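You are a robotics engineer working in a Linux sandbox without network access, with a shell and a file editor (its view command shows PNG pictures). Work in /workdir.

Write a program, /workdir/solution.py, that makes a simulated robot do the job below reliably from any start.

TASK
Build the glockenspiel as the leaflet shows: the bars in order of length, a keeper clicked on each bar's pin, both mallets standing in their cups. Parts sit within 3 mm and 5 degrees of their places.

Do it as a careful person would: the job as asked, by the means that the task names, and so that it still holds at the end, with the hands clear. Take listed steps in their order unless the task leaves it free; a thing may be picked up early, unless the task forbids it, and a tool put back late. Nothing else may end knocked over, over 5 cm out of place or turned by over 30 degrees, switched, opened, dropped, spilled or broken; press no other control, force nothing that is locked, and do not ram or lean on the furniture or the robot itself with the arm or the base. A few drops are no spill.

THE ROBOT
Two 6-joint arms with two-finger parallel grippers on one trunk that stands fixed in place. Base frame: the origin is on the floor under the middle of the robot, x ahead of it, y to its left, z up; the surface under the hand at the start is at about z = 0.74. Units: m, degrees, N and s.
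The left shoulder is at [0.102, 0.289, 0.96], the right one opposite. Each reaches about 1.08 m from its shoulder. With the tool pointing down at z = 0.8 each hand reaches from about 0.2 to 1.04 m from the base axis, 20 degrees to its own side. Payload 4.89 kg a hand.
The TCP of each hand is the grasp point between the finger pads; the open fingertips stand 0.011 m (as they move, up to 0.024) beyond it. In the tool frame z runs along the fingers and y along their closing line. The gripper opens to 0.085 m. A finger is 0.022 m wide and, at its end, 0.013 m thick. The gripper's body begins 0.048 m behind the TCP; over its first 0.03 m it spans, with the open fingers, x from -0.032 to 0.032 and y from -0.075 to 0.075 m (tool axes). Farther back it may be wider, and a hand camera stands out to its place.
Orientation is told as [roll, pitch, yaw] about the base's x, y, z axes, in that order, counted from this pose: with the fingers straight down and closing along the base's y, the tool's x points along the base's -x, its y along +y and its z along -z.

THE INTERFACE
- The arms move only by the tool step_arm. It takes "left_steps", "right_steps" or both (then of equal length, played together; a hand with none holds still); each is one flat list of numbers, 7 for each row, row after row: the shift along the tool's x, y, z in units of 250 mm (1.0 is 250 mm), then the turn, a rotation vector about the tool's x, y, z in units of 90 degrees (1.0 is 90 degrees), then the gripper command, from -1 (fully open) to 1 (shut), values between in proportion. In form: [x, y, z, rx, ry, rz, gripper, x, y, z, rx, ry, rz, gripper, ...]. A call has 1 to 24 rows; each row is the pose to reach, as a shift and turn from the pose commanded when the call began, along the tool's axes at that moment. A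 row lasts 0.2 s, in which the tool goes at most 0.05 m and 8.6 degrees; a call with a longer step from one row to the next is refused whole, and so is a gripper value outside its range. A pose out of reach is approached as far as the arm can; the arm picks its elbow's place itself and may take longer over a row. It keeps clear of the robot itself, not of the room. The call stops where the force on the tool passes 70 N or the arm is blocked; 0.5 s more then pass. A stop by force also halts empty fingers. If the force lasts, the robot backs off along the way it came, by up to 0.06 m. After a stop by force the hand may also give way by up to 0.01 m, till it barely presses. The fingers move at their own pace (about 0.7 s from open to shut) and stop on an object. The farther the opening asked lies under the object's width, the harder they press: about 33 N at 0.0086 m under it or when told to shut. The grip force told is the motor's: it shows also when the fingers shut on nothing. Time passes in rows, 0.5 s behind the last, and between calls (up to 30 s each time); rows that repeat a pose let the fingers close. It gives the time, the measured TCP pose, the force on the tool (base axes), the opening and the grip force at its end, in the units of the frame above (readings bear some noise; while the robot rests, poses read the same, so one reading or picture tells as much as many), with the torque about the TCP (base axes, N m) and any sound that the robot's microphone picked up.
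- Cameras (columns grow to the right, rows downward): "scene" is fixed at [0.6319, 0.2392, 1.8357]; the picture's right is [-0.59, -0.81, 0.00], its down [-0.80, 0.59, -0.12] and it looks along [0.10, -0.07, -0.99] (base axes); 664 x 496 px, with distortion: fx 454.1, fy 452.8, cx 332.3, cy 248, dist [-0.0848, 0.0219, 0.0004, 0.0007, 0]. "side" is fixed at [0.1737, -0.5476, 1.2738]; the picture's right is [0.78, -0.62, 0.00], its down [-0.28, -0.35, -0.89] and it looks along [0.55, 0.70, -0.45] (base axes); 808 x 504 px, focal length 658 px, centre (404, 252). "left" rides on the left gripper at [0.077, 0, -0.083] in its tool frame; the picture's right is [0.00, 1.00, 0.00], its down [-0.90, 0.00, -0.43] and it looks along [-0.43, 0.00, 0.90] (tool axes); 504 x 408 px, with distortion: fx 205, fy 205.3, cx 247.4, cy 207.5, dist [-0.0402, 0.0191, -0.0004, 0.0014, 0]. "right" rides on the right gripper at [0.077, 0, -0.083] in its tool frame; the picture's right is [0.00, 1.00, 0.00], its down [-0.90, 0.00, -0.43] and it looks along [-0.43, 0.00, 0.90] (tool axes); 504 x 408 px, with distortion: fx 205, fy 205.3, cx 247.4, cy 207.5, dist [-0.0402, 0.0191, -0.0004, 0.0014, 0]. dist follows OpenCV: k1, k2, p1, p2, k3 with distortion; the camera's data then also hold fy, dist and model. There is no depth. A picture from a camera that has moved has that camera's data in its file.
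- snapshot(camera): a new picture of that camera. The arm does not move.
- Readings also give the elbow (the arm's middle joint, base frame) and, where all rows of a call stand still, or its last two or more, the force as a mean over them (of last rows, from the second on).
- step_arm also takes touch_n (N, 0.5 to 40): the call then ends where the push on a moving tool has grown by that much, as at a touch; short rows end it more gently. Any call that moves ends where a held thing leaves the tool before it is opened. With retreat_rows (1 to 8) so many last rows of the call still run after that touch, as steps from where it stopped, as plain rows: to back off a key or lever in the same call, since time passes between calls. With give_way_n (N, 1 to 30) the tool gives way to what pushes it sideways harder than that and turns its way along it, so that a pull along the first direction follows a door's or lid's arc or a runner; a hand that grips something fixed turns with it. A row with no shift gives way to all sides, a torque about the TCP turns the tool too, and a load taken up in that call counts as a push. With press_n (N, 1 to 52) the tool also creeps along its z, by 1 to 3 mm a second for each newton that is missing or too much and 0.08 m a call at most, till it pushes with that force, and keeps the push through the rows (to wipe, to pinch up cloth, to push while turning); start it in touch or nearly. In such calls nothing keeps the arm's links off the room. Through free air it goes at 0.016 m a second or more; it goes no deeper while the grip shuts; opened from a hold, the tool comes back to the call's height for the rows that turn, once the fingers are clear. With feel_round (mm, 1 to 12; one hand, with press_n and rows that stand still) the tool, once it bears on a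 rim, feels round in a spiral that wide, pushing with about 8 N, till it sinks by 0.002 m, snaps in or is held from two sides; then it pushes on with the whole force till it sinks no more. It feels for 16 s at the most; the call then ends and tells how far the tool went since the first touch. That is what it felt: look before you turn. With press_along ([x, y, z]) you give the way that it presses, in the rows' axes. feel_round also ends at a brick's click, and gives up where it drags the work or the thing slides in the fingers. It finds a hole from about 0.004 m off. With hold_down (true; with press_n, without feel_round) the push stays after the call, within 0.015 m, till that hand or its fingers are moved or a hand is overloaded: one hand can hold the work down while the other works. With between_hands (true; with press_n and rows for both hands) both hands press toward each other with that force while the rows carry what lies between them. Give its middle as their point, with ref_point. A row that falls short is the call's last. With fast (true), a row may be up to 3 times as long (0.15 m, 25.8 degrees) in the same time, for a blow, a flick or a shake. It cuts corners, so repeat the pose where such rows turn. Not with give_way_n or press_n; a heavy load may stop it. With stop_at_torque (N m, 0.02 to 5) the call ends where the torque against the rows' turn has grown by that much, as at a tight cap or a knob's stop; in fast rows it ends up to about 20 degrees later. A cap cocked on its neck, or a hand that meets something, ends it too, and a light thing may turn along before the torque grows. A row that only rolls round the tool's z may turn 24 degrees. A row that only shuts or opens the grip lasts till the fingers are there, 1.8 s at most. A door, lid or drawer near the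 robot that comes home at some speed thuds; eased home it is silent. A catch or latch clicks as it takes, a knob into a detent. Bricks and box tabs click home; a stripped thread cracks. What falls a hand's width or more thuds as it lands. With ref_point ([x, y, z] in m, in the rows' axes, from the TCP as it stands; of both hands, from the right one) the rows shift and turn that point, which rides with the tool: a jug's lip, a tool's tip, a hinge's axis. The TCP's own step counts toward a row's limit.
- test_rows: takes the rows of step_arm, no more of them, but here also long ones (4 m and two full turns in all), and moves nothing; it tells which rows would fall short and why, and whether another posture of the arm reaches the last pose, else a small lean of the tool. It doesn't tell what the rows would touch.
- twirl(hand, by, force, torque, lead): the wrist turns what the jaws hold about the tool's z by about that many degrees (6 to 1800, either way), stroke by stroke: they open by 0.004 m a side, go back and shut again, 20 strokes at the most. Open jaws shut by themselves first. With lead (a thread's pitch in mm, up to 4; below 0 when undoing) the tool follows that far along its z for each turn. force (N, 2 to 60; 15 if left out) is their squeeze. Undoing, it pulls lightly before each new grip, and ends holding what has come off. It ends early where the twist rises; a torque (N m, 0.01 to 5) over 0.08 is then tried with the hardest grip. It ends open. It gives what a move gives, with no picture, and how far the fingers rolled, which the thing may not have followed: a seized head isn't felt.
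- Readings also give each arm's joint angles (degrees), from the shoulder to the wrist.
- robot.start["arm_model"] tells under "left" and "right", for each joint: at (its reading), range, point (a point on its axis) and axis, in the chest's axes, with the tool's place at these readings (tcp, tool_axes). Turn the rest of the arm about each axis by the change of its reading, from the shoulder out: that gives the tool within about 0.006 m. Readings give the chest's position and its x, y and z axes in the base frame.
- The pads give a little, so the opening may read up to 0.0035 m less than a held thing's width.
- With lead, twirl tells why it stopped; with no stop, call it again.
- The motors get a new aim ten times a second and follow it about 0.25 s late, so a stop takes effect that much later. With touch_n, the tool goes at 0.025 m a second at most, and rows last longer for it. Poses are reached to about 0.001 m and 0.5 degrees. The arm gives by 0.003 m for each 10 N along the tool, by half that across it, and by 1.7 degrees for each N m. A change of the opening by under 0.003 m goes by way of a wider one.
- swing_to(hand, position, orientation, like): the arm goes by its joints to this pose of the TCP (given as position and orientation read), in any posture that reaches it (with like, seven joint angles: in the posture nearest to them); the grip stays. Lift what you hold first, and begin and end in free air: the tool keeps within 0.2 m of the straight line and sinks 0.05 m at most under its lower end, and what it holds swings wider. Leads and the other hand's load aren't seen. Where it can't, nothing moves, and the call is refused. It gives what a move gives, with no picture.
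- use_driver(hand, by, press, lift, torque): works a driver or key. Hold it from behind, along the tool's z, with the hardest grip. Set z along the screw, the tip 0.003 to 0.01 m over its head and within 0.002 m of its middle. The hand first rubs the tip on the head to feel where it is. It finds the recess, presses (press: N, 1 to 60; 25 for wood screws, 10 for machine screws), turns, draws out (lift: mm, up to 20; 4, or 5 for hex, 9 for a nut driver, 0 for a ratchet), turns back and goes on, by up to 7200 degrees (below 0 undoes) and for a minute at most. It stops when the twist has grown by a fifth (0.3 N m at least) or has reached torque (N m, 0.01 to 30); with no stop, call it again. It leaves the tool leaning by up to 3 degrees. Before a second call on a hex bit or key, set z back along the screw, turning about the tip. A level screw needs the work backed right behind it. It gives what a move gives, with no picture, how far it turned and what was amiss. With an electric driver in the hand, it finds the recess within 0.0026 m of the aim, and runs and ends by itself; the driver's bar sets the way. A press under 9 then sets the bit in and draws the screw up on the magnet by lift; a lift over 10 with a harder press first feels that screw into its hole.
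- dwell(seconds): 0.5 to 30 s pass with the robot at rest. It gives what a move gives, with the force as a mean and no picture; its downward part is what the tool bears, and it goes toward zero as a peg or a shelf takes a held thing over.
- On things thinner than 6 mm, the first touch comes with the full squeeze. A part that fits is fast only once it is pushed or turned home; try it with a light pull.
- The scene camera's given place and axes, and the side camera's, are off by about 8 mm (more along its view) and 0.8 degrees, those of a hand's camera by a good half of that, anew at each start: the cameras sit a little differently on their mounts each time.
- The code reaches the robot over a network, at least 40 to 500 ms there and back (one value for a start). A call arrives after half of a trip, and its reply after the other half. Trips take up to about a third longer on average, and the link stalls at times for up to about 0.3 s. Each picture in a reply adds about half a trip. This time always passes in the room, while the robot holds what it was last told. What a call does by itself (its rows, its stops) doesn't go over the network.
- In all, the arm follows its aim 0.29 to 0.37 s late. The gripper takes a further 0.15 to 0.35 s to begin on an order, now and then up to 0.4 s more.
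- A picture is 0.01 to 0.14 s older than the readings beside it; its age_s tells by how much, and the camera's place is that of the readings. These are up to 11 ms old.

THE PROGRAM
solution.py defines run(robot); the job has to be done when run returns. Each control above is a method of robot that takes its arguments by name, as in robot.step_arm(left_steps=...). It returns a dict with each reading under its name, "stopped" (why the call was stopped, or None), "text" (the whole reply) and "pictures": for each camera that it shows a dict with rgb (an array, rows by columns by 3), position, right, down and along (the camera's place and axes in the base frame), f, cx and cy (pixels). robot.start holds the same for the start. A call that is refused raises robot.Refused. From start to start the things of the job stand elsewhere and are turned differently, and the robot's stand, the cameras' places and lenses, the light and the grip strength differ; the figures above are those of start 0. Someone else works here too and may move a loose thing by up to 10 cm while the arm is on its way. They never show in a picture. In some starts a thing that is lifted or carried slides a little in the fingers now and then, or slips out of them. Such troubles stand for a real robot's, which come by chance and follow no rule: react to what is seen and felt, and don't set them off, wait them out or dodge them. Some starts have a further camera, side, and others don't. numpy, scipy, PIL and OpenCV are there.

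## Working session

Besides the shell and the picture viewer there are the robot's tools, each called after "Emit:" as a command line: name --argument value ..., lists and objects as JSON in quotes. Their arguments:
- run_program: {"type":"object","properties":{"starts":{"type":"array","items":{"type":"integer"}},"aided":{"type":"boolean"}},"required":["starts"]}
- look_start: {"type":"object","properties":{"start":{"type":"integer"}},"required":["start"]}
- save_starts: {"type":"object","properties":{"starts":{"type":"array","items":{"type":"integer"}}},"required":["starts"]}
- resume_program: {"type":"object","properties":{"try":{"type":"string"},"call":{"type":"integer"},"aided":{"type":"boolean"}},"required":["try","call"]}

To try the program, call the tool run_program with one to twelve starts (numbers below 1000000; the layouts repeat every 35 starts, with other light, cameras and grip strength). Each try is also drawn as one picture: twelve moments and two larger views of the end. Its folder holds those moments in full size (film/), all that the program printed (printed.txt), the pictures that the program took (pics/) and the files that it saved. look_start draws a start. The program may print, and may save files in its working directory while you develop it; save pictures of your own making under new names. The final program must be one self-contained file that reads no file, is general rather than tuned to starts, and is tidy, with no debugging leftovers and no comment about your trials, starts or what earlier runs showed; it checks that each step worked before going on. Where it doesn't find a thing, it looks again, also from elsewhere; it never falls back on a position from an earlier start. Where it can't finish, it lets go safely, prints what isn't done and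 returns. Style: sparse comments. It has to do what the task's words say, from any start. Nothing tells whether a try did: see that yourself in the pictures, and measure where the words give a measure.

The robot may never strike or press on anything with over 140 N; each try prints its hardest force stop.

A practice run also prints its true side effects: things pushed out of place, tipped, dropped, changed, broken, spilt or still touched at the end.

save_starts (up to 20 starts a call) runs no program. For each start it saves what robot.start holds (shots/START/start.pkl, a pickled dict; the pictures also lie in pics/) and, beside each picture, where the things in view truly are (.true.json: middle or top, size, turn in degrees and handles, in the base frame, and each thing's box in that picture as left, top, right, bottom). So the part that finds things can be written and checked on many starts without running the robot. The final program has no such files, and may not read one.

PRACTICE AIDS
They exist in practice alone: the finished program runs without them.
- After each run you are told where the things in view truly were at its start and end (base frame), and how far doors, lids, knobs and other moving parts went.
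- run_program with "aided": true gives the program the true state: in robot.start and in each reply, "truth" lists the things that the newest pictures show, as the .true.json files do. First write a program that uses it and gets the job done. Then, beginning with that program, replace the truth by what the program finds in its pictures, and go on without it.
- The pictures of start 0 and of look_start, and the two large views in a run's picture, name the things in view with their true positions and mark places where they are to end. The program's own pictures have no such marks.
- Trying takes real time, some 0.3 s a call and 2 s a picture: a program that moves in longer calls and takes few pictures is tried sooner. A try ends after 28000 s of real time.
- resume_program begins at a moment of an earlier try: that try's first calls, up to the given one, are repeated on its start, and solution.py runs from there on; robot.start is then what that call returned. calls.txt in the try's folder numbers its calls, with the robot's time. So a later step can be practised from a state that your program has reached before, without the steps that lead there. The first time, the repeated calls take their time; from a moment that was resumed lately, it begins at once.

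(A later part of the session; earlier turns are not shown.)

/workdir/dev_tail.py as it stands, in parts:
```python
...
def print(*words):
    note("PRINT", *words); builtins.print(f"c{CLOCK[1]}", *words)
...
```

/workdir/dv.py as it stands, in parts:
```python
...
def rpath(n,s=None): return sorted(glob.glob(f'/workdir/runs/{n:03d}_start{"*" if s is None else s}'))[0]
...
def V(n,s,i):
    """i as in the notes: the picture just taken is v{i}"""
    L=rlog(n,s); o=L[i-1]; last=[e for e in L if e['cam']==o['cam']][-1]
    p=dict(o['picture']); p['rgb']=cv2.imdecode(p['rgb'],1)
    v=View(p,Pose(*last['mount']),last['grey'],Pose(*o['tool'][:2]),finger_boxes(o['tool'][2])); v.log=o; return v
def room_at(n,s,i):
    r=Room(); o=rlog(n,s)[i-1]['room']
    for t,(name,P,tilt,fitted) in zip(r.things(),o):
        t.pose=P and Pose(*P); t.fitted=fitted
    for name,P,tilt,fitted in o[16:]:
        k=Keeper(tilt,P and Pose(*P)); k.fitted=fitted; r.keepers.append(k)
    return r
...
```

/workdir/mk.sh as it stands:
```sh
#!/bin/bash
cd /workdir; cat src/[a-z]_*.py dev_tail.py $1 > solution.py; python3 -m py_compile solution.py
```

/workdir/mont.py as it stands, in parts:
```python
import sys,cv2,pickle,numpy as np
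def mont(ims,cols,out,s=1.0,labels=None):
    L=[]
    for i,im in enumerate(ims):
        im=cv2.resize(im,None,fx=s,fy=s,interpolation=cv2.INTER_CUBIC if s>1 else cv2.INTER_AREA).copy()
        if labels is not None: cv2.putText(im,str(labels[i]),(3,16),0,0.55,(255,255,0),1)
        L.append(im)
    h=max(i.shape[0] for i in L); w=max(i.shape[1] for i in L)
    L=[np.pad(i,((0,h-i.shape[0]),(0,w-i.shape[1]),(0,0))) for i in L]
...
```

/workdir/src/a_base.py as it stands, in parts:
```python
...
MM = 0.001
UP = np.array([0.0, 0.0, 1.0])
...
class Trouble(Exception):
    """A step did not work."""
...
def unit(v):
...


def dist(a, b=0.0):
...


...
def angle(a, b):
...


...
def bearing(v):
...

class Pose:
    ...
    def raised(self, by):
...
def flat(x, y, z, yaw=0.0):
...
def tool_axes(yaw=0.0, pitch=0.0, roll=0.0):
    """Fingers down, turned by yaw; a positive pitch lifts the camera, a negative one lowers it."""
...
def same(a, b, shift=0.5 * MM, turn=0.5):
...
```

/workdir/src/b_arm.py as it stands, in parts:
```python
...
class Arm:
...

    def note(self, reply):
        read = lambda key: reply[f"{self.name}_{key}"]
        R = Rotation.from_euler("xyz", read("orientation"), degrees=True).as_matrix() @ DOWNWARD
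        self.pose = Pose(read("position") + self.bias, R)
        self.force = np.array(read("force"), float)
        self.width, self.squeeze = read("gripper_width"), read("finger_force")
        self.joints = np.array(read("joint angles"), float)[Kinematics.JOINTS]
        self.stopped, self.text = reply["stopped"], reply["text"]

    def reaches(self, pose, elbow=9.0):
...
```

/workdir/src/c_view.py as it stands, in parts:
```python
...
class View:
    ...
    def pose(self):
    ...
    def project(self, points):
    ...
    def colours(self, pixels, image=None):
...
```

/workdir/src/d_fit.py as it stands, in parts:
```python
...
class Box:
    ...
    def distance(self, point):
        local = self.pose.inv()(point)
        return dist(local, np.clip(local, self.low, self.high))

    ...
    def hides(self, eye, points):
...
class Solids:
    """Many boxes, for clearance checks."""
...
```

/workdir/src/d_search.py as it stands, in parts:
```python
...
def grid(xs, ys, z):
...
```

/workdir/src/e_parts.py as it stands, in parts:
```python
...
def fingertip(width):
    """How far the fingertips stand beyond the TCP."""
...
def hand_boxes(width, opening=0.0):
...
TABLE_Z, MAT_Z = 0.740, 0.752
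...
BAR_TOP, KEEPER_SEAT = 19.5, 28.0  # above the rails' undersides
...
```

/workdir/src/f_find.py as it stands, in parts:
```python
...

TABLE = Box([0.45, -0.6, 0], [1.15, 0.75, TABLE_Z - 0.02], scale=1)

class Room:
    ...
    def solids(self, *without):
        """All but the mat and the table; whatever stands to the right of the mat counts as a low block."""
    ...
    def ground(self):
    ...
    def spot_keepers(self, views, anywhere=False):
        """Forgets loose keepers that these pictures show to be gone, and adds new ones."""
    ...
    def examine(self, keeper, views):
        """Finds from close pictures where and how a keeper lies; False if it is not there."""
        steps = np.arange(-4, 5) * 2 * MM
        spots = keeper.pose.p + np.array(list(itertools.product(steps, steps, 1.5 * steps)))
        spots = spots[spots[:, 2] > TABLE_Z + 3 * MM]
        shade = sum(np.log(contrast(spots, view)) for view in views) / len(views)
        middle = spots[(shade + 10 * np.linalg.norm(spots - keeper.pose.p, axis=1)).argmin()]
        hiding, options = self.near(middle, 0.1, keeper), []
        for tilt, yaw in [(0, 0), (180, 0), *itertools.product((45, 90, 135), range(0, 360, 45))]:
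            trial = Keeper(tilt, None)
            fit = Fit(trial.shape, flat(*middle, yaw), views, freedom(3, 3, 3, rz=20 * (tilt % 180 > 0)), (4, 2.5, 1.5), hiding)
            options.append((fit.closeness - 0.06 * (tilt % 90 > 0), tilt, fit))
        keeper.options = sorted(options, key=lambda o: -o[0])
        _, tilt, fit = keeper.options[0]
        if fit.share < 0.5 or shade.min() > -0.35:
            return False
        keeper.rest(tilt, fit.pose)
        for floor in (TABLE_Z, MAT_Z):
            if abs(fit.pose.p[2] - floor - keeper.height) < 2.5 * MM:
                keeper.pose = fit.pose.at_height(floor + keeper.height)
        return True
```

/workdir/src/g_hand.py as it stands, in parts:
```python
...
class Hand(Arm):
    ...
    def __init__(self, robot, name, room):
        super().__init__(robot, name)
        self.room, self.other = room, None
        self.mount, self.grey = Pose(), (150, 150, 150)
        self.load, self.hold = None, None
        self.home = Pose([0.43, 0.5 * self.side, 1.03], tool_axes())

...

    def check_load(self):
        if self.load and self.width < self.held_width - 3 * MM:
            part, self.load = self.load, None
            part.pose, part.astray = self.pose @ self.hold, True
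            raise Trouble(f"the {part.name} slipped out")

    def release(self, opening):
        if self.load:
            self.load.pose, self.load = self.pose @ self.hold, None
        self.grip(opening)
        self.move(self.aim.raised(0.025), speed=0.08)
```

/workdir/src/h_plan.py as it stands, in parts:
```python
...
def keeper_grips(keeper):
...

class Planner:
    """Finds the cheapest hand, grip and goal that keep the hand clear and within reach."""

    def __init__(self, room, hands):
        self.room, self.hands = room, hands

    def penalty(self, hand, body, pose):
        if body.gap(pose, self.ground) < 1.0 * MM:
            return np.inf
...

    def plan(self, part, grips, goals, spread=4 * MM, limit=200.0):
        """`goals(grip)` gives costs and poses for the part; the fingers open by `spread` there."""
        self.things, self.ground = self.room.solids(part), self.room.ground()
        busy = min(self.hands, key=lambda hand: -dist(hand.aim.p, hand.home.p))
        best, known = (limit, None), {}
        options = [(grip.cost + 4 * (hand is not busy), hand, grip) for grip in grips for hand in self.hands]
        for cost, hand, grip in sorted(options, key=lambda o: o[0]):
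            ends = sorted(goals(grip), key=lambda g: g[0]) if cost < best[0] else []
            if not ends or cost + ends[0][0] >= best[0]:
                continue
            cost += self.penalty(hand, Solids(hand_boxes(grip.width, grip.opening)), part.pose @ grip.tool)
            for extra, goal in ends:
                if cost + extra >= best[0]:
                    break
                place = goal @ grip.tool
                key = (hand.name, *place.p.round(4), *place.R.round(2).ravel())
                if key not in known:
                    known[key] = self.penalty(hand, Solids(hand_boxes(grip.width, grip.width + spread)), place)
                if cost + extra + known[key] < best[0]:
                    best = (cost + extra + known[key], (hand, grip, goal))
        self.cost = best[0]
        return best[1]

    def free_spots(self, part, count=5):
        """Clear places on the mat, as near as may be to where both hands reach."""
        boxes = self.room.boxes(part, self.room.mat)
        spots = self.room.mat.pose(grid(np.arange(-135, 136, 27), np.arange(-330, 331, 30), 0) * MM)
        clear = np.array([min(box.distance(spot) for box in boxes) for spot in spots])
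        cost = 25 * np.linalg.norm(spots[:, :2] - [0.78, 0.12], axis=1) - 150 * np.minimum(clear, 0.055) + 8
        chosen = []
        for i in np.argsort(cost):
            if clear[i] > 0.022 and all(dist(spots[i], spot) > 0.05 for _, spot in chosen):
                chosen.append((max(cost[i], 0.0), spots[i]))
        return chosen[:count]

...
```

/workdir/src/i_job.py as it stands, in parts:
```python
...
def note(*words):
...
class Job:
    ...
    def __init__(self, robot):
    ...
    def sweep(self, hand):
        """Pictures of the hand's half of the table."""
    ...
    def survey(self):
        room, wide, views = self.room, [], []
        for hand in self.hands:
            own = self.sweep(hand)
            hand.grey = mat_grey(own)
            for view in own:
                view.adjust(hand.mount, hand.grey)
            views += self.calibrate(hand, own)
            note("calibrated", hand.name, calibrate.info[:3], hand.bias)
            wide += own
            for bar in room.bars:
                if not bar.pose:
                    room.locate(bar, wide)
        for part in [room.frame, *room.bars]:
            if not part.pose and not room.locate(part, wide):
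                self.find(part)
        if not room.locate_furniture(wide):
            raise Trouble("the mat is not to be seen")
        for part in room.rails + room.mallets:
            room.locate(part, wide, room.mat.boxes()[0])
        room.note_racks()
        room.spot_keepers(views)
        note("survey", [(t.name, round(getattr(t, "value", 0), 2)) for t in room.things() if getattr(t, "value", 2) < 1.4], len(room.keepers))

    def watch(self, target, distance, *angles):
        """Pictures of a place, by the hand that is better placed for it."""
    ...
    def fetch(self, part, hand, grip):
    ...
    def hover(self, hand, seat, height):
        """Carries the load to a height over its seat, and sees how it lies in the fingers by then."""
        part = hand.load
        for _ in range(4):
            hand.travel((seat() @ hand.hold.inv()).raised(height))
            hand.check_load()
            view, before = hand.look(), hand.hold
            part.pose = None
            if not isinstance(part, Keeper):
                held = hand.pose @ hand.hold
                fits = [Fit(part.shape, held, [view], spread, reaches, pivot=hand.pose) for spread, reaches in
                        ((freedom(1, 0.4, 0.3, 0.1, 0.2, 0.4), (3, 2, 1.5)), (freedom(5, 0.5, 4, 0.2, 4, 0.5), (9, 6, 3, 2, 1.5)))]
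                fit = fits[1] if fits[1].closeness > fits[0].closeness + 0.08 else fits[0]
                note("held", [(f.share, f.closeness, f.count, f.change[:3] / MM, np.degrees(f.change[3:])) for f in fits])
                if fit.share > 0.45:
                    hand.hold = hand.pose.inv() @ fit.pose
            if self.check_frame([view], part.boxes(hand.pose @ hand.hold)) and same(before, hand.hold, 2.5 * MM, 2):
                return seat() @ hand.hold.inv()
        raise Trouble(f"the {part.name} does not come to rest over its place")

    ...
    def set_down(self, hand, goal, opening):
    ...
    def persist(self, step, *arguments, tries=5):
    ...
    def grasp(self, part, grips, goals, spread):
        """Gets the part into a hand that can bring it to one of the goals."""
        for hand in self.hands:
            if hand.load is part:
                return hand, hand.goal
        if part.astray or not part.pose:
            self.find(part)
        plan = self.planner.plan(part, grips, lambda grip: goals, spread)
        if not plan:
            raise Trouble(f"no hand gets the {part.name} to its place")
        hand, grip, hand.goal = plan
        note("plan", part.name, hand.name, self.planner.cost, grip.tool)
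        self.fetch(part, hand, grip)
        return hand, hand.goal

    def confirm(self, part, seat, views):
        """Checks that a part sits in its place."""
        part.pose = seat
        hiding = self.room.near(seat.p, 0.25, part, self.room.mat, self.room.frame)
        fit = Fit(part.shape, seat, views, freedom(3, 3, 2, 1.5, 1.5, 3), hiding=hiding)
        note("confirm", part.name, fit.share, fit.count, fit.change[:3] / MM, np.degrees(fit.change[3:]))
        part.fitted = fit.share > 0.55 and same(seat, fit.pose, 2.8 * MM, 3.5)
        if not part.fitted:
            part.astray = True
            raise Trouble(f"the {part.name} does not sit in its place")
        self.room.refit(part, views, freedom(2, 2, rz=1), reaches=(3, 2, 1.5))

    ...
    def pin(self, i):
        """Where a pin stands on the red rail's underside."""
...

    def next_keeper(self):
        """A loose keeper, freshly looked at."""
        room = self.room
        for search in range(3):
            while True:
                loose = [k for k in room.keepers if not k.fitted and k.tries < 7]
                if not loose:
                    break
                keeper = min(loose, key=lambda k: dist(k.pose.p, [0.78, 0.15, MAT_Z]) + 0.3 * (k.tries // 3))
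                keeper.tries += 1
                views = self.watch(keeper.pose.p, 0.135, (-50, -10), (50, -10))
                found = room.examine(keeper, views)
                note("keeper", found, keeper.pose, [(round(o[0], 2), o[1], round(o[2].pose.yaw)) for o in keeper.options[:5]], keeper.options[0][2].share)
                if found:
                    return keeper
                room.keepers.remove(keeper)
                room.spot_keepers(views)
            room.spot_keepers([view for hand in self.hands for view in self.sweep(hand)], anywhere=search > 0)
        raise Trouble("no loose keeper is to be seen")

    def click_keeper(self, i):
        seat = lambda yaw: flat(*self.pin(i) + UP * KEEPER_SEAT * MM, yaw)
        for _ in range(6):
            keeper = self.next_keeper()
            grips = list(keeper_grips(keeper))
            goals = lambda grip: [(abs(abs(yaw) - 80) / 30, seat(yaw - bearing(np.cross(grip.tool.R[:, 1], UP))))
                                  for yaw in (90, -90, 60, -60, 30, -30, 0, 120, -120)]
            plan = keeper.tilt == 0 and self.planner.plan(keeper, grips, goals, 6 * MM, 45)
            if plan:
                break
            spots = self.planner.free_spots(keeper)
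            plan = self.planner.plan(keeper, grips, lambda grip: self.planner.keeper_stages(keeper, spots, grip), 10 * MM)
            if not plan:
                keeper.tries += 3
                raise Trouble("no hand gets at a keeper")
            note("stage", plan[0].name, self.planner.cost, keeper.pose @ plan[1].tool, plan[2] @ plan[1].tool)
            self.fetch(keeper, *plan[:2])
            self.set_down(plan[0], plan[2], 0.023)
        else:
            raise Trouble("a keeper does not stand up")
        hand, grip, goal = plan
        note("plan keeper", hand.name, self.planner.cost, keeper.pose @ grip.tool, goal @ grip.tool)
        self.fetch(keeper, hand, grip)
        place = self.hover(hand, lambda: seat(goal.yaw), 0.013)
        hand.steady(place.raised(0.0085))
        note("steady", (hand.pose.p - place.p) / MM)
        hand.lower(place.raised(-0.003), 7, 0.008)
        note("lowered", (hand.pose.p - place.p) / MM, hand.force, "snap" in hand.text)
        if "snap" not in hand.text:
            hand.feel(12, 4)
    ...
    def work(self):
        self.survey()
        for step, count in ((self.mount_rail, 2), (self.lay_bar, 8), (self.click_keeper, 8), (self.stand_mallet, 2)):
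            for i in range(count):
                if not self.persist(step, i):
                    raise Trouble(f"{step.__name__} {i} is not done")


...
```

View /workdir/my/a.png

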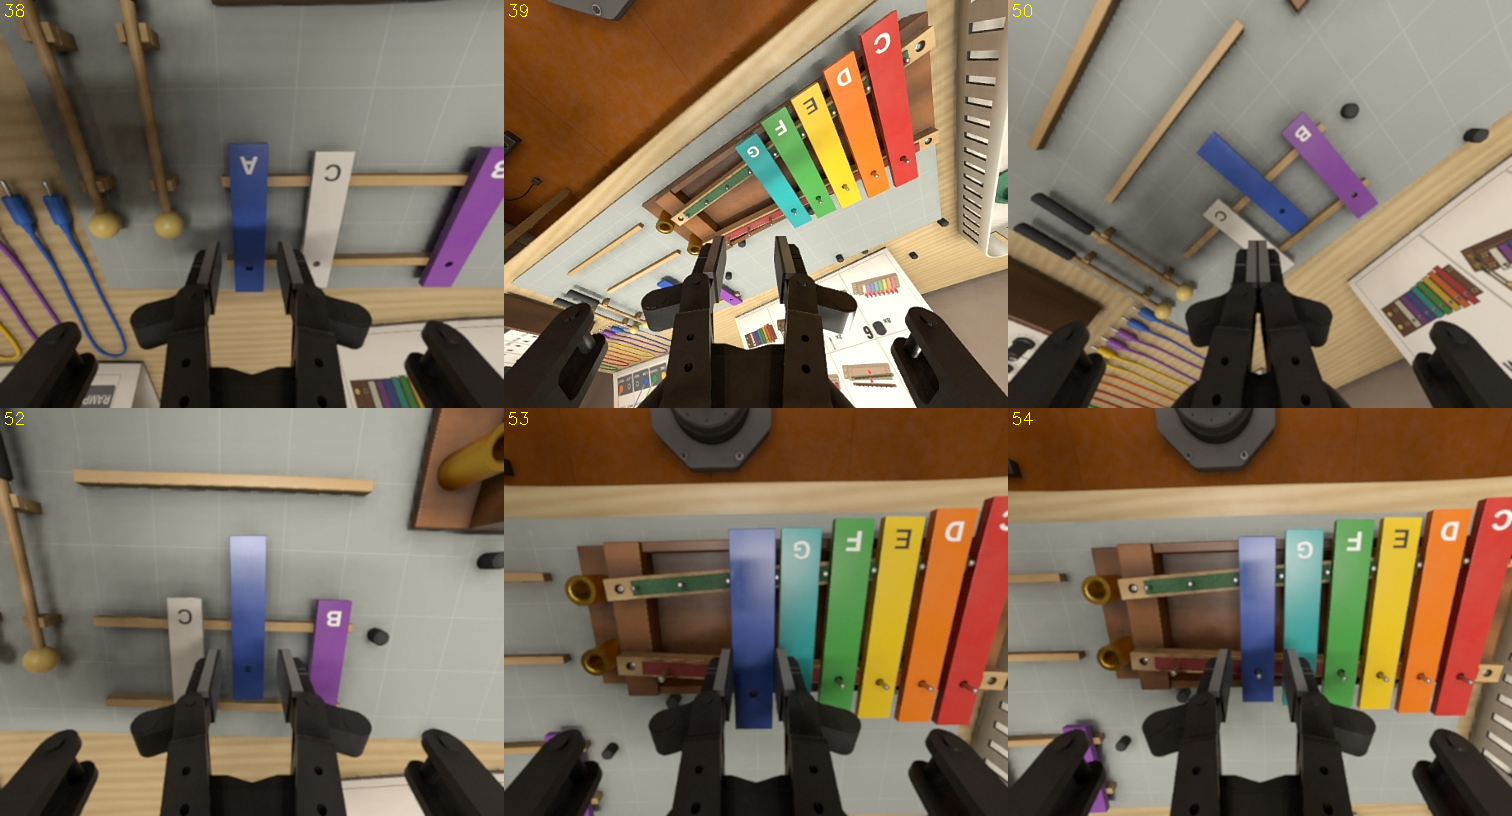

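View /workdir/my/b.png

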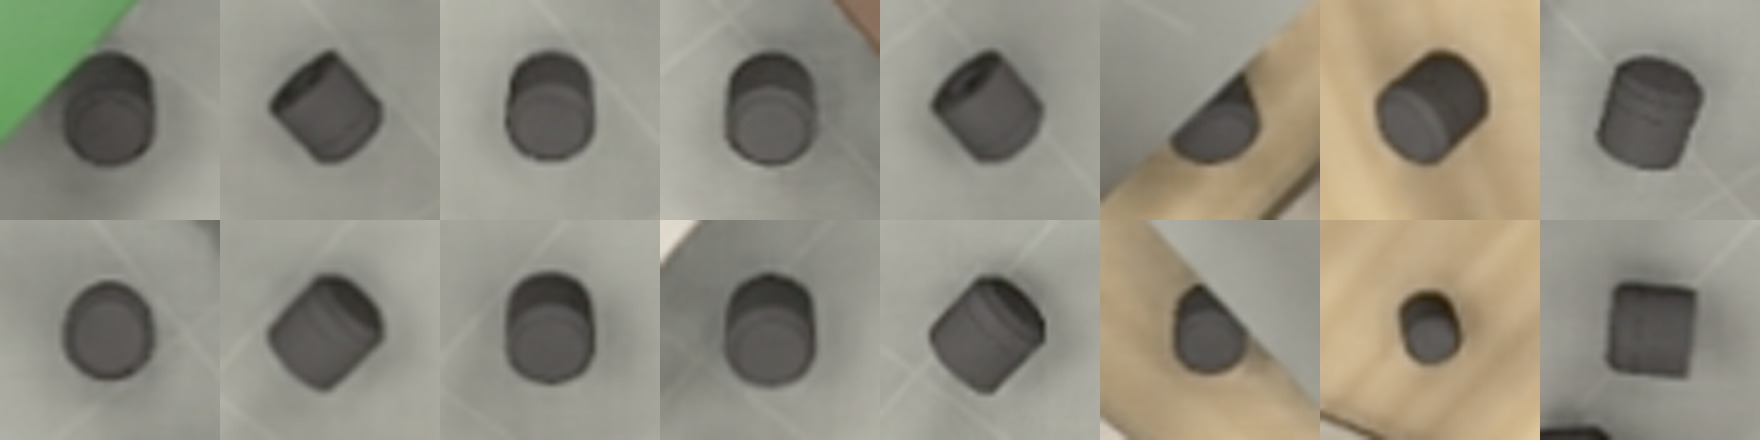

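```bash
cd /workdir; cat > ed.py <<'EOF'
def sub(f,a,b):
    f='/workdir/src/'+[x for x in __import__('os').listdir('/workdir/src') if x.startswith(f)][0]
    s=open(f).read(); assert s.count(a)==1,(f,s.count(a),a); open(f,'w').write(s.replace(a,b))
def cut(f,a,b,new):
    """replace from a up to (not including) b"""
    f='/workdir/src/'+[x for x in __import__('os').listdir('/workdir/src') if x.startswith(f)][0]
    s=open(f).read(); assert s.count(a)==1,(f,s.count(a),a); i=s.index(a); j=s.index(b,i+1) if b else len(s); open(f,'w').write(s[:i]+new+s[j:])
EOF
python3 - <<'EOF'
from ed import *
cut('h_','    def plan(self','    def free_spots','''    def plan(self, part, grips, sites, attitudes=lambda grip: [(0, Pose())], spread=6 * MM, limit=200.0):
        """The goal is one of the sites with one of the attitudes, each with its cost; the fingers open there by `spread`."""
        self.things, self.ground = self.room.solids(part), self.room.ground()
        busy = max(self.hands, key=lambda hand: dist(hand.aim.p, hand.home.p))
        sites, best, known = sorted(sites, key=lambda s: s[0]), (limit, None), {}

        def penalty(hand, pose, width, opening):
            key = (hand.name, opening, *pose.p.round(4), *pose.R.round(2).ravel())
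            if key not in known:
                known[key] = self.penalty(hand, Solids(hand_boxes(width, opening)), pose)
            return known[key]

        options = [(grip.cost + extra + 4 * (hand is not busy), hand, grip, attitude)
                   for grip in grips for extra, attitude in attitudes(grip) for hand in self.hands]
        for cost, hand, grip, attitude in sorted(options, key=lambda o: o[0]):
            if cost + sites[0][0] >= best[0]:
                break
            cost += penalty(hand, part.pose @ grip.tool, grip.width, grip.opening)
            for extra, site in sites:
                if cost + extra >= best[0]:
                    break
                total = cost + extra + penalty(hand, site @ attitude @ grip.tool, grip.width, grip.width + spread)
                if total < best[0]:
                    best = (total, (hand, grip, site @ attitude))
        self.cost = best[0]
        return best[1]

''')
cut('h_','    def free_spots',None,'''    def free_sites(self, part, count=5):
        """Clear places on the mat, as near as may be to where both hands reach."""
        boxes = self.room.boxes(part, self.room.mat)
        spots = self.room.mat.pose(grid(np.arange(-135, 136, 27), np.arange(-330, 331, 30), 0) * MM)
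        clear = np.min([box.distance(spots) for box in boxes], axis=0)
        cost = 25 * np.linalg.norm(spots[:, :2] - [0.78, 0.12], axis=1) - 150 * np.minimum(clear, 0.055) + 8
        chosen = []
        for i in np.argsort(cost):
            if clear[i] > 0.022 and all(dist(spots[i], spots[k]) > 0.05 for k in chosen):
                chosen.append(i)
        return [(max(cost[i], 0.0) + abs(yaw) / 60, flat(*spots[i], yaw))
                for i in chosen[:count] for yaw in (0, 45, -45, 90, -90, 140, -140)]


''')
sub('h_','class Planner:','''def keeper_attitudes(keeper, grip):
    """Ways to set a keeper down, the cheaper the fewer moves it takes from there."""
    tips = grip.tool(np.array([[x * 11 * MM, 0, fingertip(grip.width)] for x in (1, -1)]))
    for pitch in (0, 20, -20, 35, -38, 45, 54, 61):
        turn = tool_axes(0, pitch) @ grip.tool.R.T
        tilt, under = angle(turn @ keeper.axis, UP), -(keeper.points @ turn[2]).min()
        fall = max(0.5 * MM, 1.6 * MM - (tips @ turn[2]).min() - under)
        moves = max(0, tilt - 12) / 50 if tilt < 30 else 1.3 if 60 < tilt < 122 else 2.4
        if fall < 6 * MM:
            yield 25 * moves + 1.5 * fall / MM + abs(pitch) / 20, Pose(UP * (under + fall), turn)


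class Planner:''')
sub('d_fit','''        return dist(local, np.clip(local, self.low, self.high))''','''        return np.linalg.norm(local - np.clip(local, self.low, self.high), axis=-1)''')
sub('f_','''            options.append((fit.closeness - 0.06 * (tilt % 90 > 0), tilt, fit))''','''            evidence = hole_evidence(fit.pose.p, fit.pose.R @ trial.axis, views, hiding)
            options.append((fit.closeness + evidence - 0.06 * (tilt % 90 > 0), tilt, fit))''')
sub('f_','TABLE = Box','''def hole_evidence(middle, axis, views, hiding):
    """How well a dark hole, or none, in the end that shows fits a keeper with its closed end toward `axis`."""
    u, t = unit(np.cross(axis, [0.6, 0.8, 0.01])), np.linspace(0, 2 * np.pi, 10, endpoint=False)[:, None]
    circle, total = u * np.cos(t) + np.cross(axis, u) * np.sin(t), 0.0
    for view in views:
        facing = axis @ unit(view.pose.p - middle)
        end = middle + np.sign(facing) * 5.5 * MM * axis
        if abs(facing) > 0.4 and not any(box.hides(view.pose.p, end[None])[0] for box in hiding):
            hole, face = (view.colours(view.project(end + r * MM * circle)).mean(1) + 3 for r in (1.2, 4.2))
            total -= np.sign(facing) * np.clip(0.88 - hole.mean() / np.median(face), -0.1, 0.1)
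    return total / len(views)


TABLE = Box''')
cut('g_','    def check_load','    def release','''    def note(self, reply):
        super().note(reply)
        if self.load and self.opening < MM and ("left the tool" in (self.stopped or "") or self.width < self.held_width - 3.5 * MM):
            part, self.load = self.load, None
            part.pose, part.astray, self.aim = self.pose @ self.hold, True, self.pose
            self.opening = max(self.width, self.held_width) + 6 * MM
            raise Trouble(f"the {part.name} slipped out")

''')
sub('g_','''        super().__init__(robot, name)
        self.room, self.other = room, None
        self.mount, self.grey = Pose(), (150, 150, 150)
        self.load, self.hold = None, None
''','''        self.load, self.hold, self.held_width = None, None, 0.0
        super().__init__(robot, name)
        self.room, self.other = room, None
        self.mount, self.grey = Pose(), (150, 150, 150)
''')
s=open('/workdir/src/i_job.py').read(); s=s.replace('            hand.check_load()\n','').replace('        hand.check_load()\n',''); open('/workdir/src/i_job.py','w').write(s)
sub('i_','self.planner.plan(part, grips, lambda grip: goals, spread)','self.planner.plan(part, grips, goals, spread=spread)')
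sub('i_','''                fit = fits[1] if fits[1].closeness > fits[0].closeness + 0.08 else fits[0]''','''                slid = fits[1].closeness > fits[0].closeness + 0.08 and not same(fits[0].pose, fits[1].pose, 2 * MM, 1.5)
                fit = fits[slid]''')
sub('i_','same(seat, fit.pose, 2.8 * MM, 3.5)','same(seat, fit.pose.raised(-0.3 * fit.change[2]), 2.8 * MM, 3.5)')
cut('i_','    def next_keeper','        note("plan keeper"','''    def next_keeper(self):
        """A loose keeper, freshly looked at; one that was just handled comes first."""
        room = self.room
        for search in range(4):
            while loose := [k for k in room.keepers if not k.fitted and k.tries < 8]:
                keeper = min(loose, key=lambda k: dist(k.pose.p, [0.78, 0.15, MAT_Z]) + 2 * (k.tries // 4) - k.astray)
                keeper.tries += 1
                astray, spot = keeper.astray, keeper.pose.p
                views = self.watch(spot, 0.135, (-50, -10), (50, -10))
                found = room.examine(keeper, views)
                note("keeper", found, keeper.pose, [(round(o[0], 2), o[1], round(o[2].pose.yaw)) for o in keeper.options[:4]], keeper.options[0][2].share)
                if not found:
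                    room.keepers.remove(keeper)
                known = list(room.keepers)
                room.spot_keepers(views)
                if found:
                    return keeper
                if astray and not set(room.keepers) - set(known):
                    room.spot_keepers(self.watch(spot, 0.27, (-40, 5), (40, 5)), anywhere=True)
                for other in set(room.keepers) - set(known):
                    other.astray = astray
            room.spot_keepers([view for hand in self.hands for view in self.sweep(hand)], anywhere=search > 0)
        raise Trouble("no loose keeper is to be seen")

    def click_keeper(self, i):
        seat = lambda yaw: flat(*self.pin(i) + UP * KEEPER_SEAT * MM, yaw)
        seats = [(abs(abs(yaw) - 85) / 30, seat(yaw)) for yaw in (90, -90, 60, -60, 30, -30, 0, 120, -120)]
        square = lambda grip: [(0, flat(0, 0, 0, -bearing(np.cross(grip.tool.R[:, 1], UP))))]
        for _ in range(6):
            keeper = self.next_keeper()
            grips = list(keeper_grips(keeper))
            plan = keeper.tilt == 0 and self.planner.plan(keeper, grips, seats, square, limit=45)
            if plan:
                break
            sites = self.planner.free_sites(keeper)
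            plan = self.planner.plan(keeper, grips, sites, lambda grip: keeper_attitudes(keeper, grip), 10 * MM)
            if not plan:
                keeper.tries += 3
                raise Trouble("no hand gets at a keeper")
            note("stage", plan[0].name, self.planner.cost, keeper.pose @ plan[1].tool, plan[2] @ plan[1].tool)
            self.fetch(keeper, *plan[:2])
            self.set_down(plan[0], plan[2], 0.023)
        else:
            raise Trouble("a keeper does not stand up")
        hand, grip, goal = plan
''')
sub('i_','''                self.persist(step, i):''' if 0 else '''        for hand in self.hands:
            if hand.load is part:''','''        for hand in self.hands:
            if hand.load is part:''')
EOF
python3 - <<'EOF'
from dv import *
n=15
L=open(rpath(n)+'/notes.txt').read().splitlines()
for l in L:
    if ' keeper True' in l:
        i=int(l.split()[2][1:]); r=room_at(n,None,i); p=np.array(l.split('<[')[1].split(']')[0].split(),float)*MM
        k=min(r.keepers,key=lambda k:dist(k.pose.p,p)); k.pose=Pose(p+0.002); t=time.time()
        ok=r.examine(k,[V(n,None,i-1),V(n,None,i)]); print(i,ok,[(round(o[0],2),o[1],round(o[2].pose.yaw),round(o[2].pose.p[2]*1e3,1)) for o in k.options[:3]],round(time.time()-t,1))
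EOF
```

```text
62 True [(np.float64(0.93), 0, 0, np.float64(758.8)), (np.float64(0.73), 180, 0, np.float64(757.2)), (np.float64(0.5), 45, 41, np.float64(760.2))] 0.9
65 True [(0.76, 90, 90, np.float64(758.6)), (np.float64(0.64), 45, -106, np.float64(759.1)), (0.64, 90, -91, np.float64(758.3))] 0.6
68 True [(np.float64(0.92), 0, 0, np.float64(757.9)), (np.float64(0.72), 180, 0, np.float64(756.4)), (np.float64(0.51), 90, 134, np.float64(756.7))] 0.5
71 True [(np.float64(0.9), 0, 0, np.float64(758.6)), (np.float64(0.7), 180, 0, np.float64(757.0)), (np.float64(0.51), 90, 133, np.float64(757.1))] 0.6
74 True [(0.84, 90, 89, np.float64(758.7)), (0.73, 90, -91, np.float64(758.4)), (np.float64(0.67), 45, 103, np.float64(758.9))] 0.6
77 True [(np.float64(0.94), 0, 0, np.float64(758.4)), (np.float64(0.74), 180, 0, np.float64(756.8)), (np.float64(0.49), 45, 131, np.float64(758.0))] 0.6
80 True [(np.float64(0.95), 0, 0, np.float64(758.4)), (np.float64(0.75), 180, 0, np.float64(756.8)), (np.float64(0.49), 90, -130, np.float64(757.3))] 0.6
83 True [(np.float64(0.82), 90, 86, np.float64(758.6)), (0.71, 90, -94, np.float64(758.4)), (np.float64(0.68), 45, 110, np.float64(759.0))] 0.7
86 True [(np.float64(0.95), 0, 0, np.float64(758.5)), (np.float64(0.75), 180, 0, np.float64(756.9)), (np.float64(0.5), 90, -133, np.float64(756.5))] 0.5
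89 True [(np.float64(0.98), 0, 0, np.float64(758.5)), (np.float64(0.78), 180, 0, np.float64(756.9)), (np.float64(0.61), 90, 134, np.float64(756.9))] 0.5
92 True [(np.float64(0.68), 90, -135, np.float64(758.2)), (np.float64(0.68), 90, 47, np.float64(758.7)), (np.float64(0.65), 0, 0, np.float64(759.3))] 0.6
95 True [(np.float64(0.71), 90, 48, np.float64(759.0)), (np.float64(0.63), 90, -133, np.float64(758.6)), (np.float64(0.6), 0, 0, np.float64(759.2))] 0.6
98 True [(np.float64(0.94), 0, 0, np.float64(746.1)), (np.float64(0.72), 180, 0, np.float64(744.8)), (np.float64(0.65), 90, 48, np.float64(746.6))] 0.7
102 True [(np.float64(0.95), 0, 0, np.float64(758.3)), (np.float64(0.75), 180, 0, np.float64(756.7)), (np.float64(0.49), 90, -130, np.float64(757.0))] 0.7
106 True [(np.float64(0.99), 0, 0, np.float64(746.1)), (np.float64(0.78), 180, 0, np.float64(744.6)), (np.float64(0.64), 45, -134, np.float64(745.9))] 0.6
110 True [(np.float64(0.97), 0, 0, np.float64(746.2)), (np.float64(0.76), 180, 0, np.float64(744.7)), (np.float64(0.65), 90, -145, np.float64(744.9))] 0.6
114 True [(np.float64(0.68), 90, 47, np.float64(759.0)), (np.float64(0.63), 90, -134, np.float64(758.7)), (np.float64(0.61), 0, 0, np.float64(759.0))] 0.7
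117 True [(np.float64(0.77), 90, 47, np.float64(758.9)), (np.float64(0.64), 90, -134, np.float64(758.5)), (np.float64(0.61), 0, 0, np.float64(759.0))] 0.7
120 True [(np.float64(0.71), 90, 48, np.float64(758.7)), (np.float64(0.66), 90, -133, np.float64(758.2)), (np.float64(0.63), 0, 0, np.float64(758.7))] 0.8
125 True [(np.float64(0.9), 90, -146, np.float64(758.7)), (np.float64(0.84), 90, -148, np.float64(758.7)), (np.float64(0.55), 90, 37, np.float64(759.2))] 0.8
128 True [(0.84, 90, -90, np.float64(758.4)), (0.69, 90, 90, np.float64(758.2)), (np.float64(0.65), 45, -112, np.float64(758.5))] 0.7
131 True [(np.float64(0.99), 0, 0, np.float64(757.5)), (np.float64(0.79), 180, 0, np.float64(755.9)), (np.float64(0.5), 90, -131, np.float64(756.3))] 0.6
134 True [(np.float64(0.74), 90, 85, np.float64(758.8)), (0.68, 90, -96, np.float64(758.5)), (np.float64(0.66), 45, 103, np.float64(758.9))] 0.6
139 True [(np.float64(0.75), 90, 48, np.float64(758.8)), (np.float64(0.66), 90, -132, np.float64(758.4)), (np.float64(0.59), 0, 0, np.float64(758.9))] 0.7
142 True [(np.float64(0.94), 0, 0, np.float64(758.5)), (np.float64(0.74), 180, 0, np.float64(757.0)), (np.float64(0.51), 90, -133, np.float64(756.3))] 0.6
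```

```bash
cd /workdir; python3 - <<'EOF'
from ed import *
sub('f_','''        if abs(facing) > 0.4 and not any''','''        if abs(facing) > 0.5 and not any''')
sub('f_','''            total -= np.sign(facing) * np.clip(0.88 - hole.mean() / np.median(face), -0.1, 0.1)''','''            wrong = np.sign(facing) * (0.88 - hole.mean() / np.median(face))
            total += np.clip(2 * wrong, 0, 0.2) * min(1.0, (abs(facing) - 0.5) / 0.25)''')
sub('f_','def hole_evidence','def hole_doubt')
sub('f_','"""How well a dark hole, or none, in the end that shows fits a keeper with its closed end toward `axis`."""','"""How much a dark hole, or none, in the end that shows speaks against the closed end being toward `axis`."""')
sub('f_','evidence = hole_evidence(','doubt = hole_doubt(')
sub('f_','fit.closeness + evidence - 0.06','fit.closeness - doubt - 0.08')
EOF
./mk.sh
```

```text
(no output)
```

Emit:
run_program --starts '[32,1,27,34,16,8]' --aided true

```text
start 32: the program ran to its end; ended at 190 s after 82 calls; force stops 0; side effects: none; picture: runs/016_start32/film.png
truly, at the start (base frame, m): glockenspiel frame middle [0.655, 0.171, 0.772], turned -90.0 degrees; red felt rail middle [0.78, 0.175, 0.767], turned -90.0 degrees; green felt rail middle [0.833, 0.175, 0.762], turned -90.0 degrees; red note bar middle [0.66, -0.179, 0.764], turned -90.0 degrees; orange note bar middle [0.66, -0.065, 0.764], turned -90.0 degrees; yellow note bar middle [0.66, -0.236, 0.764], turned -90.0 degrees; green note bar middle [0.66, -0.122, 0.764], turned -90.0 degrees; teal note bar middle [0.838, -0.122, 0.764], turned -90.0 degrees; blue note bar middle [0.838, -0.236, 0.764], turned -90.0 degrees; purple note bar middle [0.838, -0.065, 0.764],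 turned -90.0 degrees; white note bar middle [0.838, -0.179, 0.764], turned -90.0 degrees; mallet middle [0.741, -0.297, 0.767], turned -90.0 degrees; mallet middle [0.741, -0.347, 0.767], turned -90.0 degrees; bar keeper middle [0.927, 0.234, 0.746], turned -78.0 degrees; bar keeper middle [0.744, 0.283, 0.758], turned 136.0 degrees; bar keeper middle [0.936, -0.013, 0.746], turned 91.0 degrees
truly, at the end (base frame, m): glockenspiel frame middle [0.655, 0.171, 0.772], turned -90.0 degrees; red felt rail middle [0.695, 0.19, 0.797], turned -93.0 degrees; green felt rail middle [0.615, 0.19, 0.792], turned -87.0 degrees; red note bar middle [0.658, -0.024, 0.755], turned 90.0 degrees; orange note bar middle [0.66, -0.065, 0.764], turned -90.0 degrees; yellow note bar middle [0.66, -0.236, 0.764], turned -90.0 degrees; green note bar middle [0.66, -0.122, 0.764], turned -90.0 degrees; teal note bar middle [0.838, -0.122, 0.764], turned -90.0 degrees; blue note bar middle [0.838, -0.236, 0.764], turned -90.0 degrees; purple note bar middle [0.838, -0.065, 0.764], turned -90.0 degrees; white note bar middle [0.838, -0.179, 0.764], turned -90.0 degrees; mallet middle [0.741, -0.297, 0.767], turned -90.0 degrees; mallet middle [0.741, -0.347, 0.767], turned -90.0 degrees; bar keeper middle [0.927, 0.234, 0.746], turned -78.0 degrees; bar keeper middle [0.744, 0.283, 0.758], turned 136.0 degrees; bar keeper middle [0.936, -0.013, 0.746], turned 91.0 degrees
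c68 lay_bar: the red bar slipped out
c81 lay_bar: no hand gets the red bar to its place
c81 lay_bar: no hand gets the red bar to its place
c81 lay_bar: no hand gets the red bar to its place
c81 lay_bar: no hand gets the red bar to its place
c81 lay_bar 0 is not done

start 1: the program ran to its end; ended at 313 s after 158 calls; force stops 0; side effects: none; picture: runs/016_start1/film.png
truly, at the start (base frame, m): glockenspiel frame middle [0.655, 0.171, 0.772], turned -90.0 degrees; red felt rail middle [0.78, 0.175, 0.767], turned -90.0 degrees; green felt rail middle [0.833, 0.175, 0.762], turned -90.0 degrees; red note bar middle [0.66, -0.179, 0.764], turned -90.0 degrees; orange note bar middle [0.66, -0.065, 0.764], turned -90.0 degrees; yellow note bar middle [0.66, -0.236, 0.764], turned -90.0 degrees; green note bar middle [0.66, -0.122, 0.764], turned -90.0 degrees; teal note bar middle [0.838, -0.122, 0.764], turned -90.0 degrees; blue note bar middle [0.838, -0.236, 0.764], turned -90.0 degrees; purple note bar middle [0.838, -0.065, 0.764], turned -90.0 degrees; white note bar middle [0.838, -0.179, 0.764], turned -90.0 degrees; mallet middle [0.741, -0.297, 0.767], turned -90.0 degrees; mallet middle [0.741, -0.347, 0.767], turned -90.0 degrees; bar keeper middle [0.904, 0.271, 0.758], turned -87.0 degrees; bar keeper middle [0.927, 0.063, 0.746], turned 88.0 degrees; bar keeper middle [0.744, 0.143, 0.758], turned 70.0 degrees
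truly, at the end (base frame, m): glockenspiel frame middle [0.655, 0.171, 0.772], turned -90.0 degrees; red felt rail middle [0.695, 0.19, 0.797], turned -93.0 degrees; green felt rail middle [0.615, 0.19, 0.792], turned -87.0 degrees; red note bar middle [0.655, 0.306, 0.799], turned -91.0 degrees; orange note bar middle [0.654, 0.272, 0.799], turned -90.0 degrees; yellow note bar middle [0.654, 0.239, 0.799], turned -90.0 degrees; green note bar middle [0.654, 0.206, 0.799], turned -90.0 degrees; teal note bar middle [0.654, 0.173, 0.799], turned -90.0 degrees; blue note bar middle [0.654, 0.14, 0.799], turned -90.0 degrees; purple note bar middle [0.654, 0.106, 0.799], turned -90.0 degrees; white note bar middle [0.838, -0.179, 0.764], turned -90.0 degrees; mallet middle [0.741, -0.297, 0.767], turned -90.0 degrees; mallet middle [0.741, -0.347, 0.767], turned -90.0 degrees; bar keeper middle [0.904, 0.271, 0.758], turned -87.0 degrees; bar keeper middle [0.927, 0.063, 0.746], turned 88.0 degrees; bar keeper middle [0.744, 0.143, 0.758], turned 70.0 degrees
c36 mount_rail: the red rail is not where it was
c157 lay_bar: no hand gets the white bar to its place
c157 lay_bar: no hand gets the white bar to its place
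c157 lay_bar: no hand gets the white bar to its place
c157 lay_bar: no hand gets the white bar to its place
c157 lay_bar: no hand gets the white bar to its place
c157 lay_bar 7 is not done

start 27: the program ran to its end; ended at 320 s after 143 calls; force stops 0; side effects: none; picture: runs/016_start27/film.png
truly, at the start (base frame, m): glockenspiel frame middle [0.655, 0.271, 0.772], turned -90.0 degrees; red felt rail middle [0.78, 0.275, 0.767], turned -90.0 degrees; green felt rail middle [0.833, 0.275, 0.762], turned -90.0 degrees; red note bar middle [0.66, -0.079, 0.764], turned -90.0 degrees; orange note bar middle [0.66, 0.035, 0.764], turned -90.0 degrees; yellow note bar middle [0.66, -0.136, 0.764], turned -90.0 degrees; green note bar middle [0.66, -0.022, 0.764], turned -90.0 degrees; teal note bar middle [0.838, -0.022, 0.764], turned -90.0 degrees; blue note bar middle [0.838, -0.136, 0.764], turned -90.0 degrees; purple note bar middle [0.838, 0.035, 0.764], turned -90.0 degrees; white note bar middle [0.838, -0.079, 0.764], turned -90.0 degrees; mallet middle [0.741, -0.197, 0.767], turned -90.0 degrees; mallet middle [0.741, -0.247, 0.767], turned -90.0 degrees; bar keeper middle [0.959, 0.344, 0.748], turned -95.0 degrees; bar keeper middle [0.748, 0.273, 0.758], turned -167.0 degrees; bar keeper middle [0.752, 0.445, 0.758], turned 84.0 degrees
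truly, at the end (base frame, m): glockenspiel frame middle [0.655, 0.271, 0.772], turned -90.0 degrees; red felt rail middle [0.695, 0.29, 0.797], turned -93.0 degrees; green felt rail middle [0.615, 0.29, 0.792], turned -87.0 degrees; red note bar middle [0.655, 0.405, 0.799], turned -90.0 degrees; orange note bar middle [0.655, 0.372, 0.799], turned -90.0 degrees; yellow note bar middle [0.655, 0.34, 0.799], turned -90.0 degrees; green note bar middle [0.655, 0.307, 0.799], turned -90.0 degrees; teal note bar middle [0.761, 0.102, 0.773], turned -87.0 degrees; blue note bar middle [0.838, -0.136, 0.764], turned -90.0 degrees; purple note bar middle [0.838, 0.035, 0.764], turned -90.0 degrees; white note bar middle [0.838, -0.079, 0.764], turned -90.0 degrees; mallet middle [0.741, -0.197, 0.767], turned -90.0 degrees; mallet middle [0.741, -0.247, 0.767], turned -90.0 degrees; bar keeper middle [0.959, 0.344, 0.748], turned -95.0 degrees; bar keeper middle [0.748, 0.273, 0.758], turned -167.0 degrees; bar keeper middle [0.752, 0.445, 0.758], turned 84.0 degrees
c106 lay_bar: the green bar slipped out
c132 lay_bar: the teal bar slipped out
c142 lay_bar: the teal bar is not where it was
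c142 lay_bar: no camera gets to see the place
c142 lay_bar: no camera gets to see the place
c142 lay_bar: no camera gets to see the place
c142 lay_bar 4 is not done

start 34: the program ran to its end; ended at 379 s after 178 calls; force stops 0; side effects: none; picture: runs/016_start34/film.png
truly, at the start (base frame, m): glockenspiel frame middle [0.705, 0.371, 0.772], turned -90.0 degrees; red felt rail middle [0.83, 0.375, 0.767], turned -90.0 degrees; green felt rail middle [0.883, 0.375, 0.762], turned -90.0 degrees; red note bar middle [0.71, 0.021, 0.764], turned -90.0 degrees; orange note bar middle [0.71, 0.135, 0.764], turned -90.0 degrees; yellow note bar middle [0.71, -0.036, 0.764], turned -90.0 degrees; green note bar middle [0.71, 0.078, 0.764], turned -90.0 degrees; teal note bar middle [0.888, 0.078, 0.764], turned -90.0 degrees; blue note bar middle [0.888, -0.036, 0.764], turned -90.0 degrees; purple note bar middle [0.888, 0.135, 0.764], turned -90.0 degrees; white note bar middle [0.888, 0.021, 0.764], turned -90.0 degrees; mallet middle [0.791, -0.097, 0.767], turned -90.0 degrees; mallet middle [0.791, -0.147, 0.767], turned -90.0 degrees; bar keeper middle [0.796, 0.333, 0.758], turned -101.0 degrees; bar keeper middle [1.047, 0.474, 0.746], turned 121.0 degrees; bar keeper middle [0.938, 0.213, 0.758], turned 80.0 degrees
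truly, at the end (base frame, m): glockenspiel frame middle [0.705, 0.371, 0.772], turned -90.0 degrees; red felt rail middle [0.745, 0.39, 0.797], turned -93.0 degrees; green felt rail middle [0.665, 0.39, 0.792], turned -87.0 degrees; red note bar middle [0.705, 0.505, 0.799], turned -90.0 degrees; orange note bar middle [0.704, 0.473, 0.799], turned -90.0 degrees; yellow note bar middle [0.704, 0.439, 0.799], turned -90.0 degrees; green note bar middle [0.704, 0.407, 0.799], turned -90.0 degrees; teal note bar middle [0.888, 0.075, 0.764], turned -90.0 degrees; blue note bar middle [0.888, -0.036, 0.764], turned -90.0 degrees; purple note bar middle [0.888, 0.135, 0.764], turned -90.0 degrees; white note bar middle [0.888, 0.021, 0.764], turned -90.0 degrees; mallet middle [0.791, -0.097, 0.767], turned -90.0 degrees; mallet middle [0.791, -0.147, 0.767], turned -90.0 degrees; bar keeper middle [0.796, 0.333, 0.758], turned -101.0 degrees; bar keeper middle [1.047, 0.474, 0.746], turned 121.0 degrees; bar keeper middle [0.938, 0.213, 0.758], turned 80.0 degrees
c41 mount_rail: the red rail slipped out
c81 lay_bar: the red bar slipped out
c123 lay_bar: the yellow bar slipped out
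c137 lay_bar: the yellow bar slipped out
c177 lay_bar: the teal bar slipped out
c177 lay_bar: no camera gets to see the place
c177 lay_bar: no camera gets to see the place
c177 lay_bar: no camera gets to see the place
c177 lay_bar: no camera gets to see the place
c177 lay_bar 4 is not done

start 16: the program ran to its end; ended at 407 s after 203 calls; force stops 0; side effects: gl keeper0 is still touched; picture: runs/016_start16/film.png
truly, at the start (base frame, m): glockenspiel frame middle [0.668, 0.192, 0.772], turned -88.0 degrees; red felt rail middle [0.78, 0.175, 0.767], turned -90.0 degrees; green felt rail middle [0.833, 0.175, 0.762], turned -90.0 degrees; red note bar middle [0.66, -0.179, 0.764], turned -90.0 degrees; orange note bar middle [0.66, -0.065, 0.764], turned -90.0 degrees; yellow note bar middle [0.66, -0.236, 0.764], turned -90.0 degrees; green note bar middle [0.66, -0.122, 0.764], turned -90.0 degrees; teal note bar middle [0.838, -0.122, 0.764], turned -90.0 degrees; blue note bar middle [0.838, -0.236, 0.764], turned -90.0 degrees; purple note bar middle [0.838, -0.065, 0.764], turned -90.0 degrees; white note bar middle [0.838, -0.179, 0.764], turned -90.0 degrees; mallet middle [0.741, -0.297, 0.767], turned -90.0 degrees; mallet middle [0.741, -0.347, 0.767], turned -90.0 degrees; bar keeper middle [0.875, 0.118, 0.758], turned 175.0 degrees; bar keeper middle [0.78, 0.355, 0.758], turned 140.0 degrees; bar keeper middle [0.927, 0.35, 0.746], turned -89.0 degrees
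truly, at the end (base frame, m): glockenspiel frame middle [0.668, 0.191, 0.772], turned -88.0 degrees; red felt rail middle [0.707, 0.212, 0.797], turned -91.0 degrees; green felt rail middle [0.627, 0.209, 0.792], turned -84.0 degrees; red note bar middle [0.663, 0.326, 0.799], turned -88.0 degrees; orange note bar middle [0.663, 0.293, 0.799], turned -88.0 degrees; yellow note bar middle [0.664, 0.261, 0.799], turned -88.0 degrees; green note bar middle [0.667, 0.226, 0.799], turned -88.0 degrees; teal note bar middle [0.668, 0.195, 0.799], turned -88.0 degrees; blue note bar middle [0.669, 0.16, 0.799], turned -88.0 degrees; purple note bar middle [0.672, 0.128, 0.799], turned -88.0 degrees; white note bar middle [0.673, 0.095, 0.799], turned -88.0 degrees; mallet middle [0.741, -0.297, 0.767], turned -90.0 degrees; mallet middle [0.741, -0.347, 0.767], turned -90.0 degrees; bar keeper middle [0.714, 0.462, 0.93], turned 174.0 degrees; bar keeper middle [0.78, 0.355, 0.758], turned 140.0 degrees; bar keeper middle [0.927, 0.35, 0.746], turned -89.0 degrees
c203 click_keeper: the frame is not to be seen
Traceback (most recent call last):
  File "solution.py", line 1668, in run
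    try: _run(Spy(robot))
         ~~~~^^^^^^^^^^^^
  File "solution.py", line 1626, in run
    job.work()
    ~~~~~~~~^^
  File "solution.py", line 1619, in work
    if not self.persist(step, i):
           ~~~~~~~~~~~~^^^^^^^^^
  File "solution.py", line 1477, in persist
    step(*arguments)
    ~~~~^^^^^^^^^^^^
  File "solution.py", line 1573, in click_keeper
    keeper = self.next_keeper()
  File "solution.py", line 1549, in next_keeper
    keeper = min(loose, key=lambda k: dist(k.pose.p, [0.78, 0.15, MAT_Z]) + 2 * (k.tries // 4) - k.astray)
  File "solution.py", line 1549, in <lambda>
    keeper = min(loose, key=lambda k: dist(k.pose.p, [0.78, 0.15, MAT_Z]) + 2 * (k.tries // 4) - k.astray)
                                           ^^^^^^^^
AttributeError: 'NoneType' object has no attribute 'p'

start 8: the program ran to its end; ended at 868 s after 410 calls; force stops 0; side effects: gl mallet0 is still touched; picture: runs/016_start8/film.png
truly, at the start (base frame, m): glockenspiel frame middle [0.705, 0.271, 0.772], turned -90.0 degrees; red felt rail middle [0.812, 0.262, 0.767], turned -84.0 degrees; green felt rail middle [0.883, 0.275, 0.762], turned -90.0 degrees; red note bar middle [0.71, -0.079, 0.764], turned -90.0 degrees; orange note bar middle [0.71, 0.035, 0.764], turned -90.0 degrees; yellow note bar middle [0.71, -0.136, 0.764], turned -90.0 degrees; green note bar middle [0.71, -0.022, 0.764], turned -90.0 degrees; teal note bar middle [0.888, -0.022, 0.764], turned -90.0 degrees; blue note bar middle [0.888, -0.136, 0.764], turned -90.0 degrees; purple note bar middle [0.888, 0.035, 0.764], turned -90.0 degrees; white note bar middle [0.888, -0.079, 0.764], turned -90.0 degrees; mallet middle [0.791, -0.197, 0.767], turned -90.0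 degrees; mallet middle [0.791, -0.247, 0.767], turned -90.0 degrees; bar keeper middle [0.98, 0.419, 0.746], turned 98.0 degrees; bar keeper middle [0.976, 0.061, 0.746], turned 129.0 degrees; bar keeper middle [1.038, 0.429, 0.746], turned -29.0 degrees
truly, at the end (base frame, m): glockenspiel frame middle [0.705, 0.271, 0.772], turned -90.0 degrees; red felt rail middle [0.745, 0.289, 0.797], turned -94.0 degrees; green felt rail middle [0.665, 0.29, 0.792], turned -87.0 degrees; red note bar middle [0.705, 0.404, 0.799], turned -90.0 degrees; orange note bar middle [0.706, 0.373, 0.799], turned -91.0 degrees; yellow note bar middle [0.705, 0.339, 0.799], turned -91.0 degrees; green note bar middle [0.706, 0.306, 0.799], turned -90.0 degrees; teal note bar middle [0.706, 0.273, 0.799], turned -90.0 degrees; blue note bar middle [0.705, 0.24, 0.799], turned -90.0 degrees; purple note bar middle [0.706, 0.207, 0.799], turned -90.0 degrees; white note bar middle [0.704, 0.174, 0.799], turned -91.0 degrees; mallet middle [0.473, -0.502, 1.05], turned -89.0 degrees; mallet middle [0.791, -0.247, 0.767], turned -90.0 degrees; bar keeper middle [0.744, 0.272, 0.81], turned 169.0 degrees; bar keeper middle [0.746, 0.305, 0.81], turned -91.0 degrees; bar keeper middle [0.748, 0.338, 0.81], turned -142.0 degrees
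c264 click_keeper: the keeper slipped out
c356 click_keeper: the keeper slipped out
c409 stand_mallet: no clear way for the right hand
c409 stand_mallet: no clear way for the right hand
c409 stand_mallet: no clear way for the right hand
c409 stand_mallet: no clear way for the right hand
c409 stand_mallet: no clear way for the right hand
c409 stand_mallet 0 is not done
```

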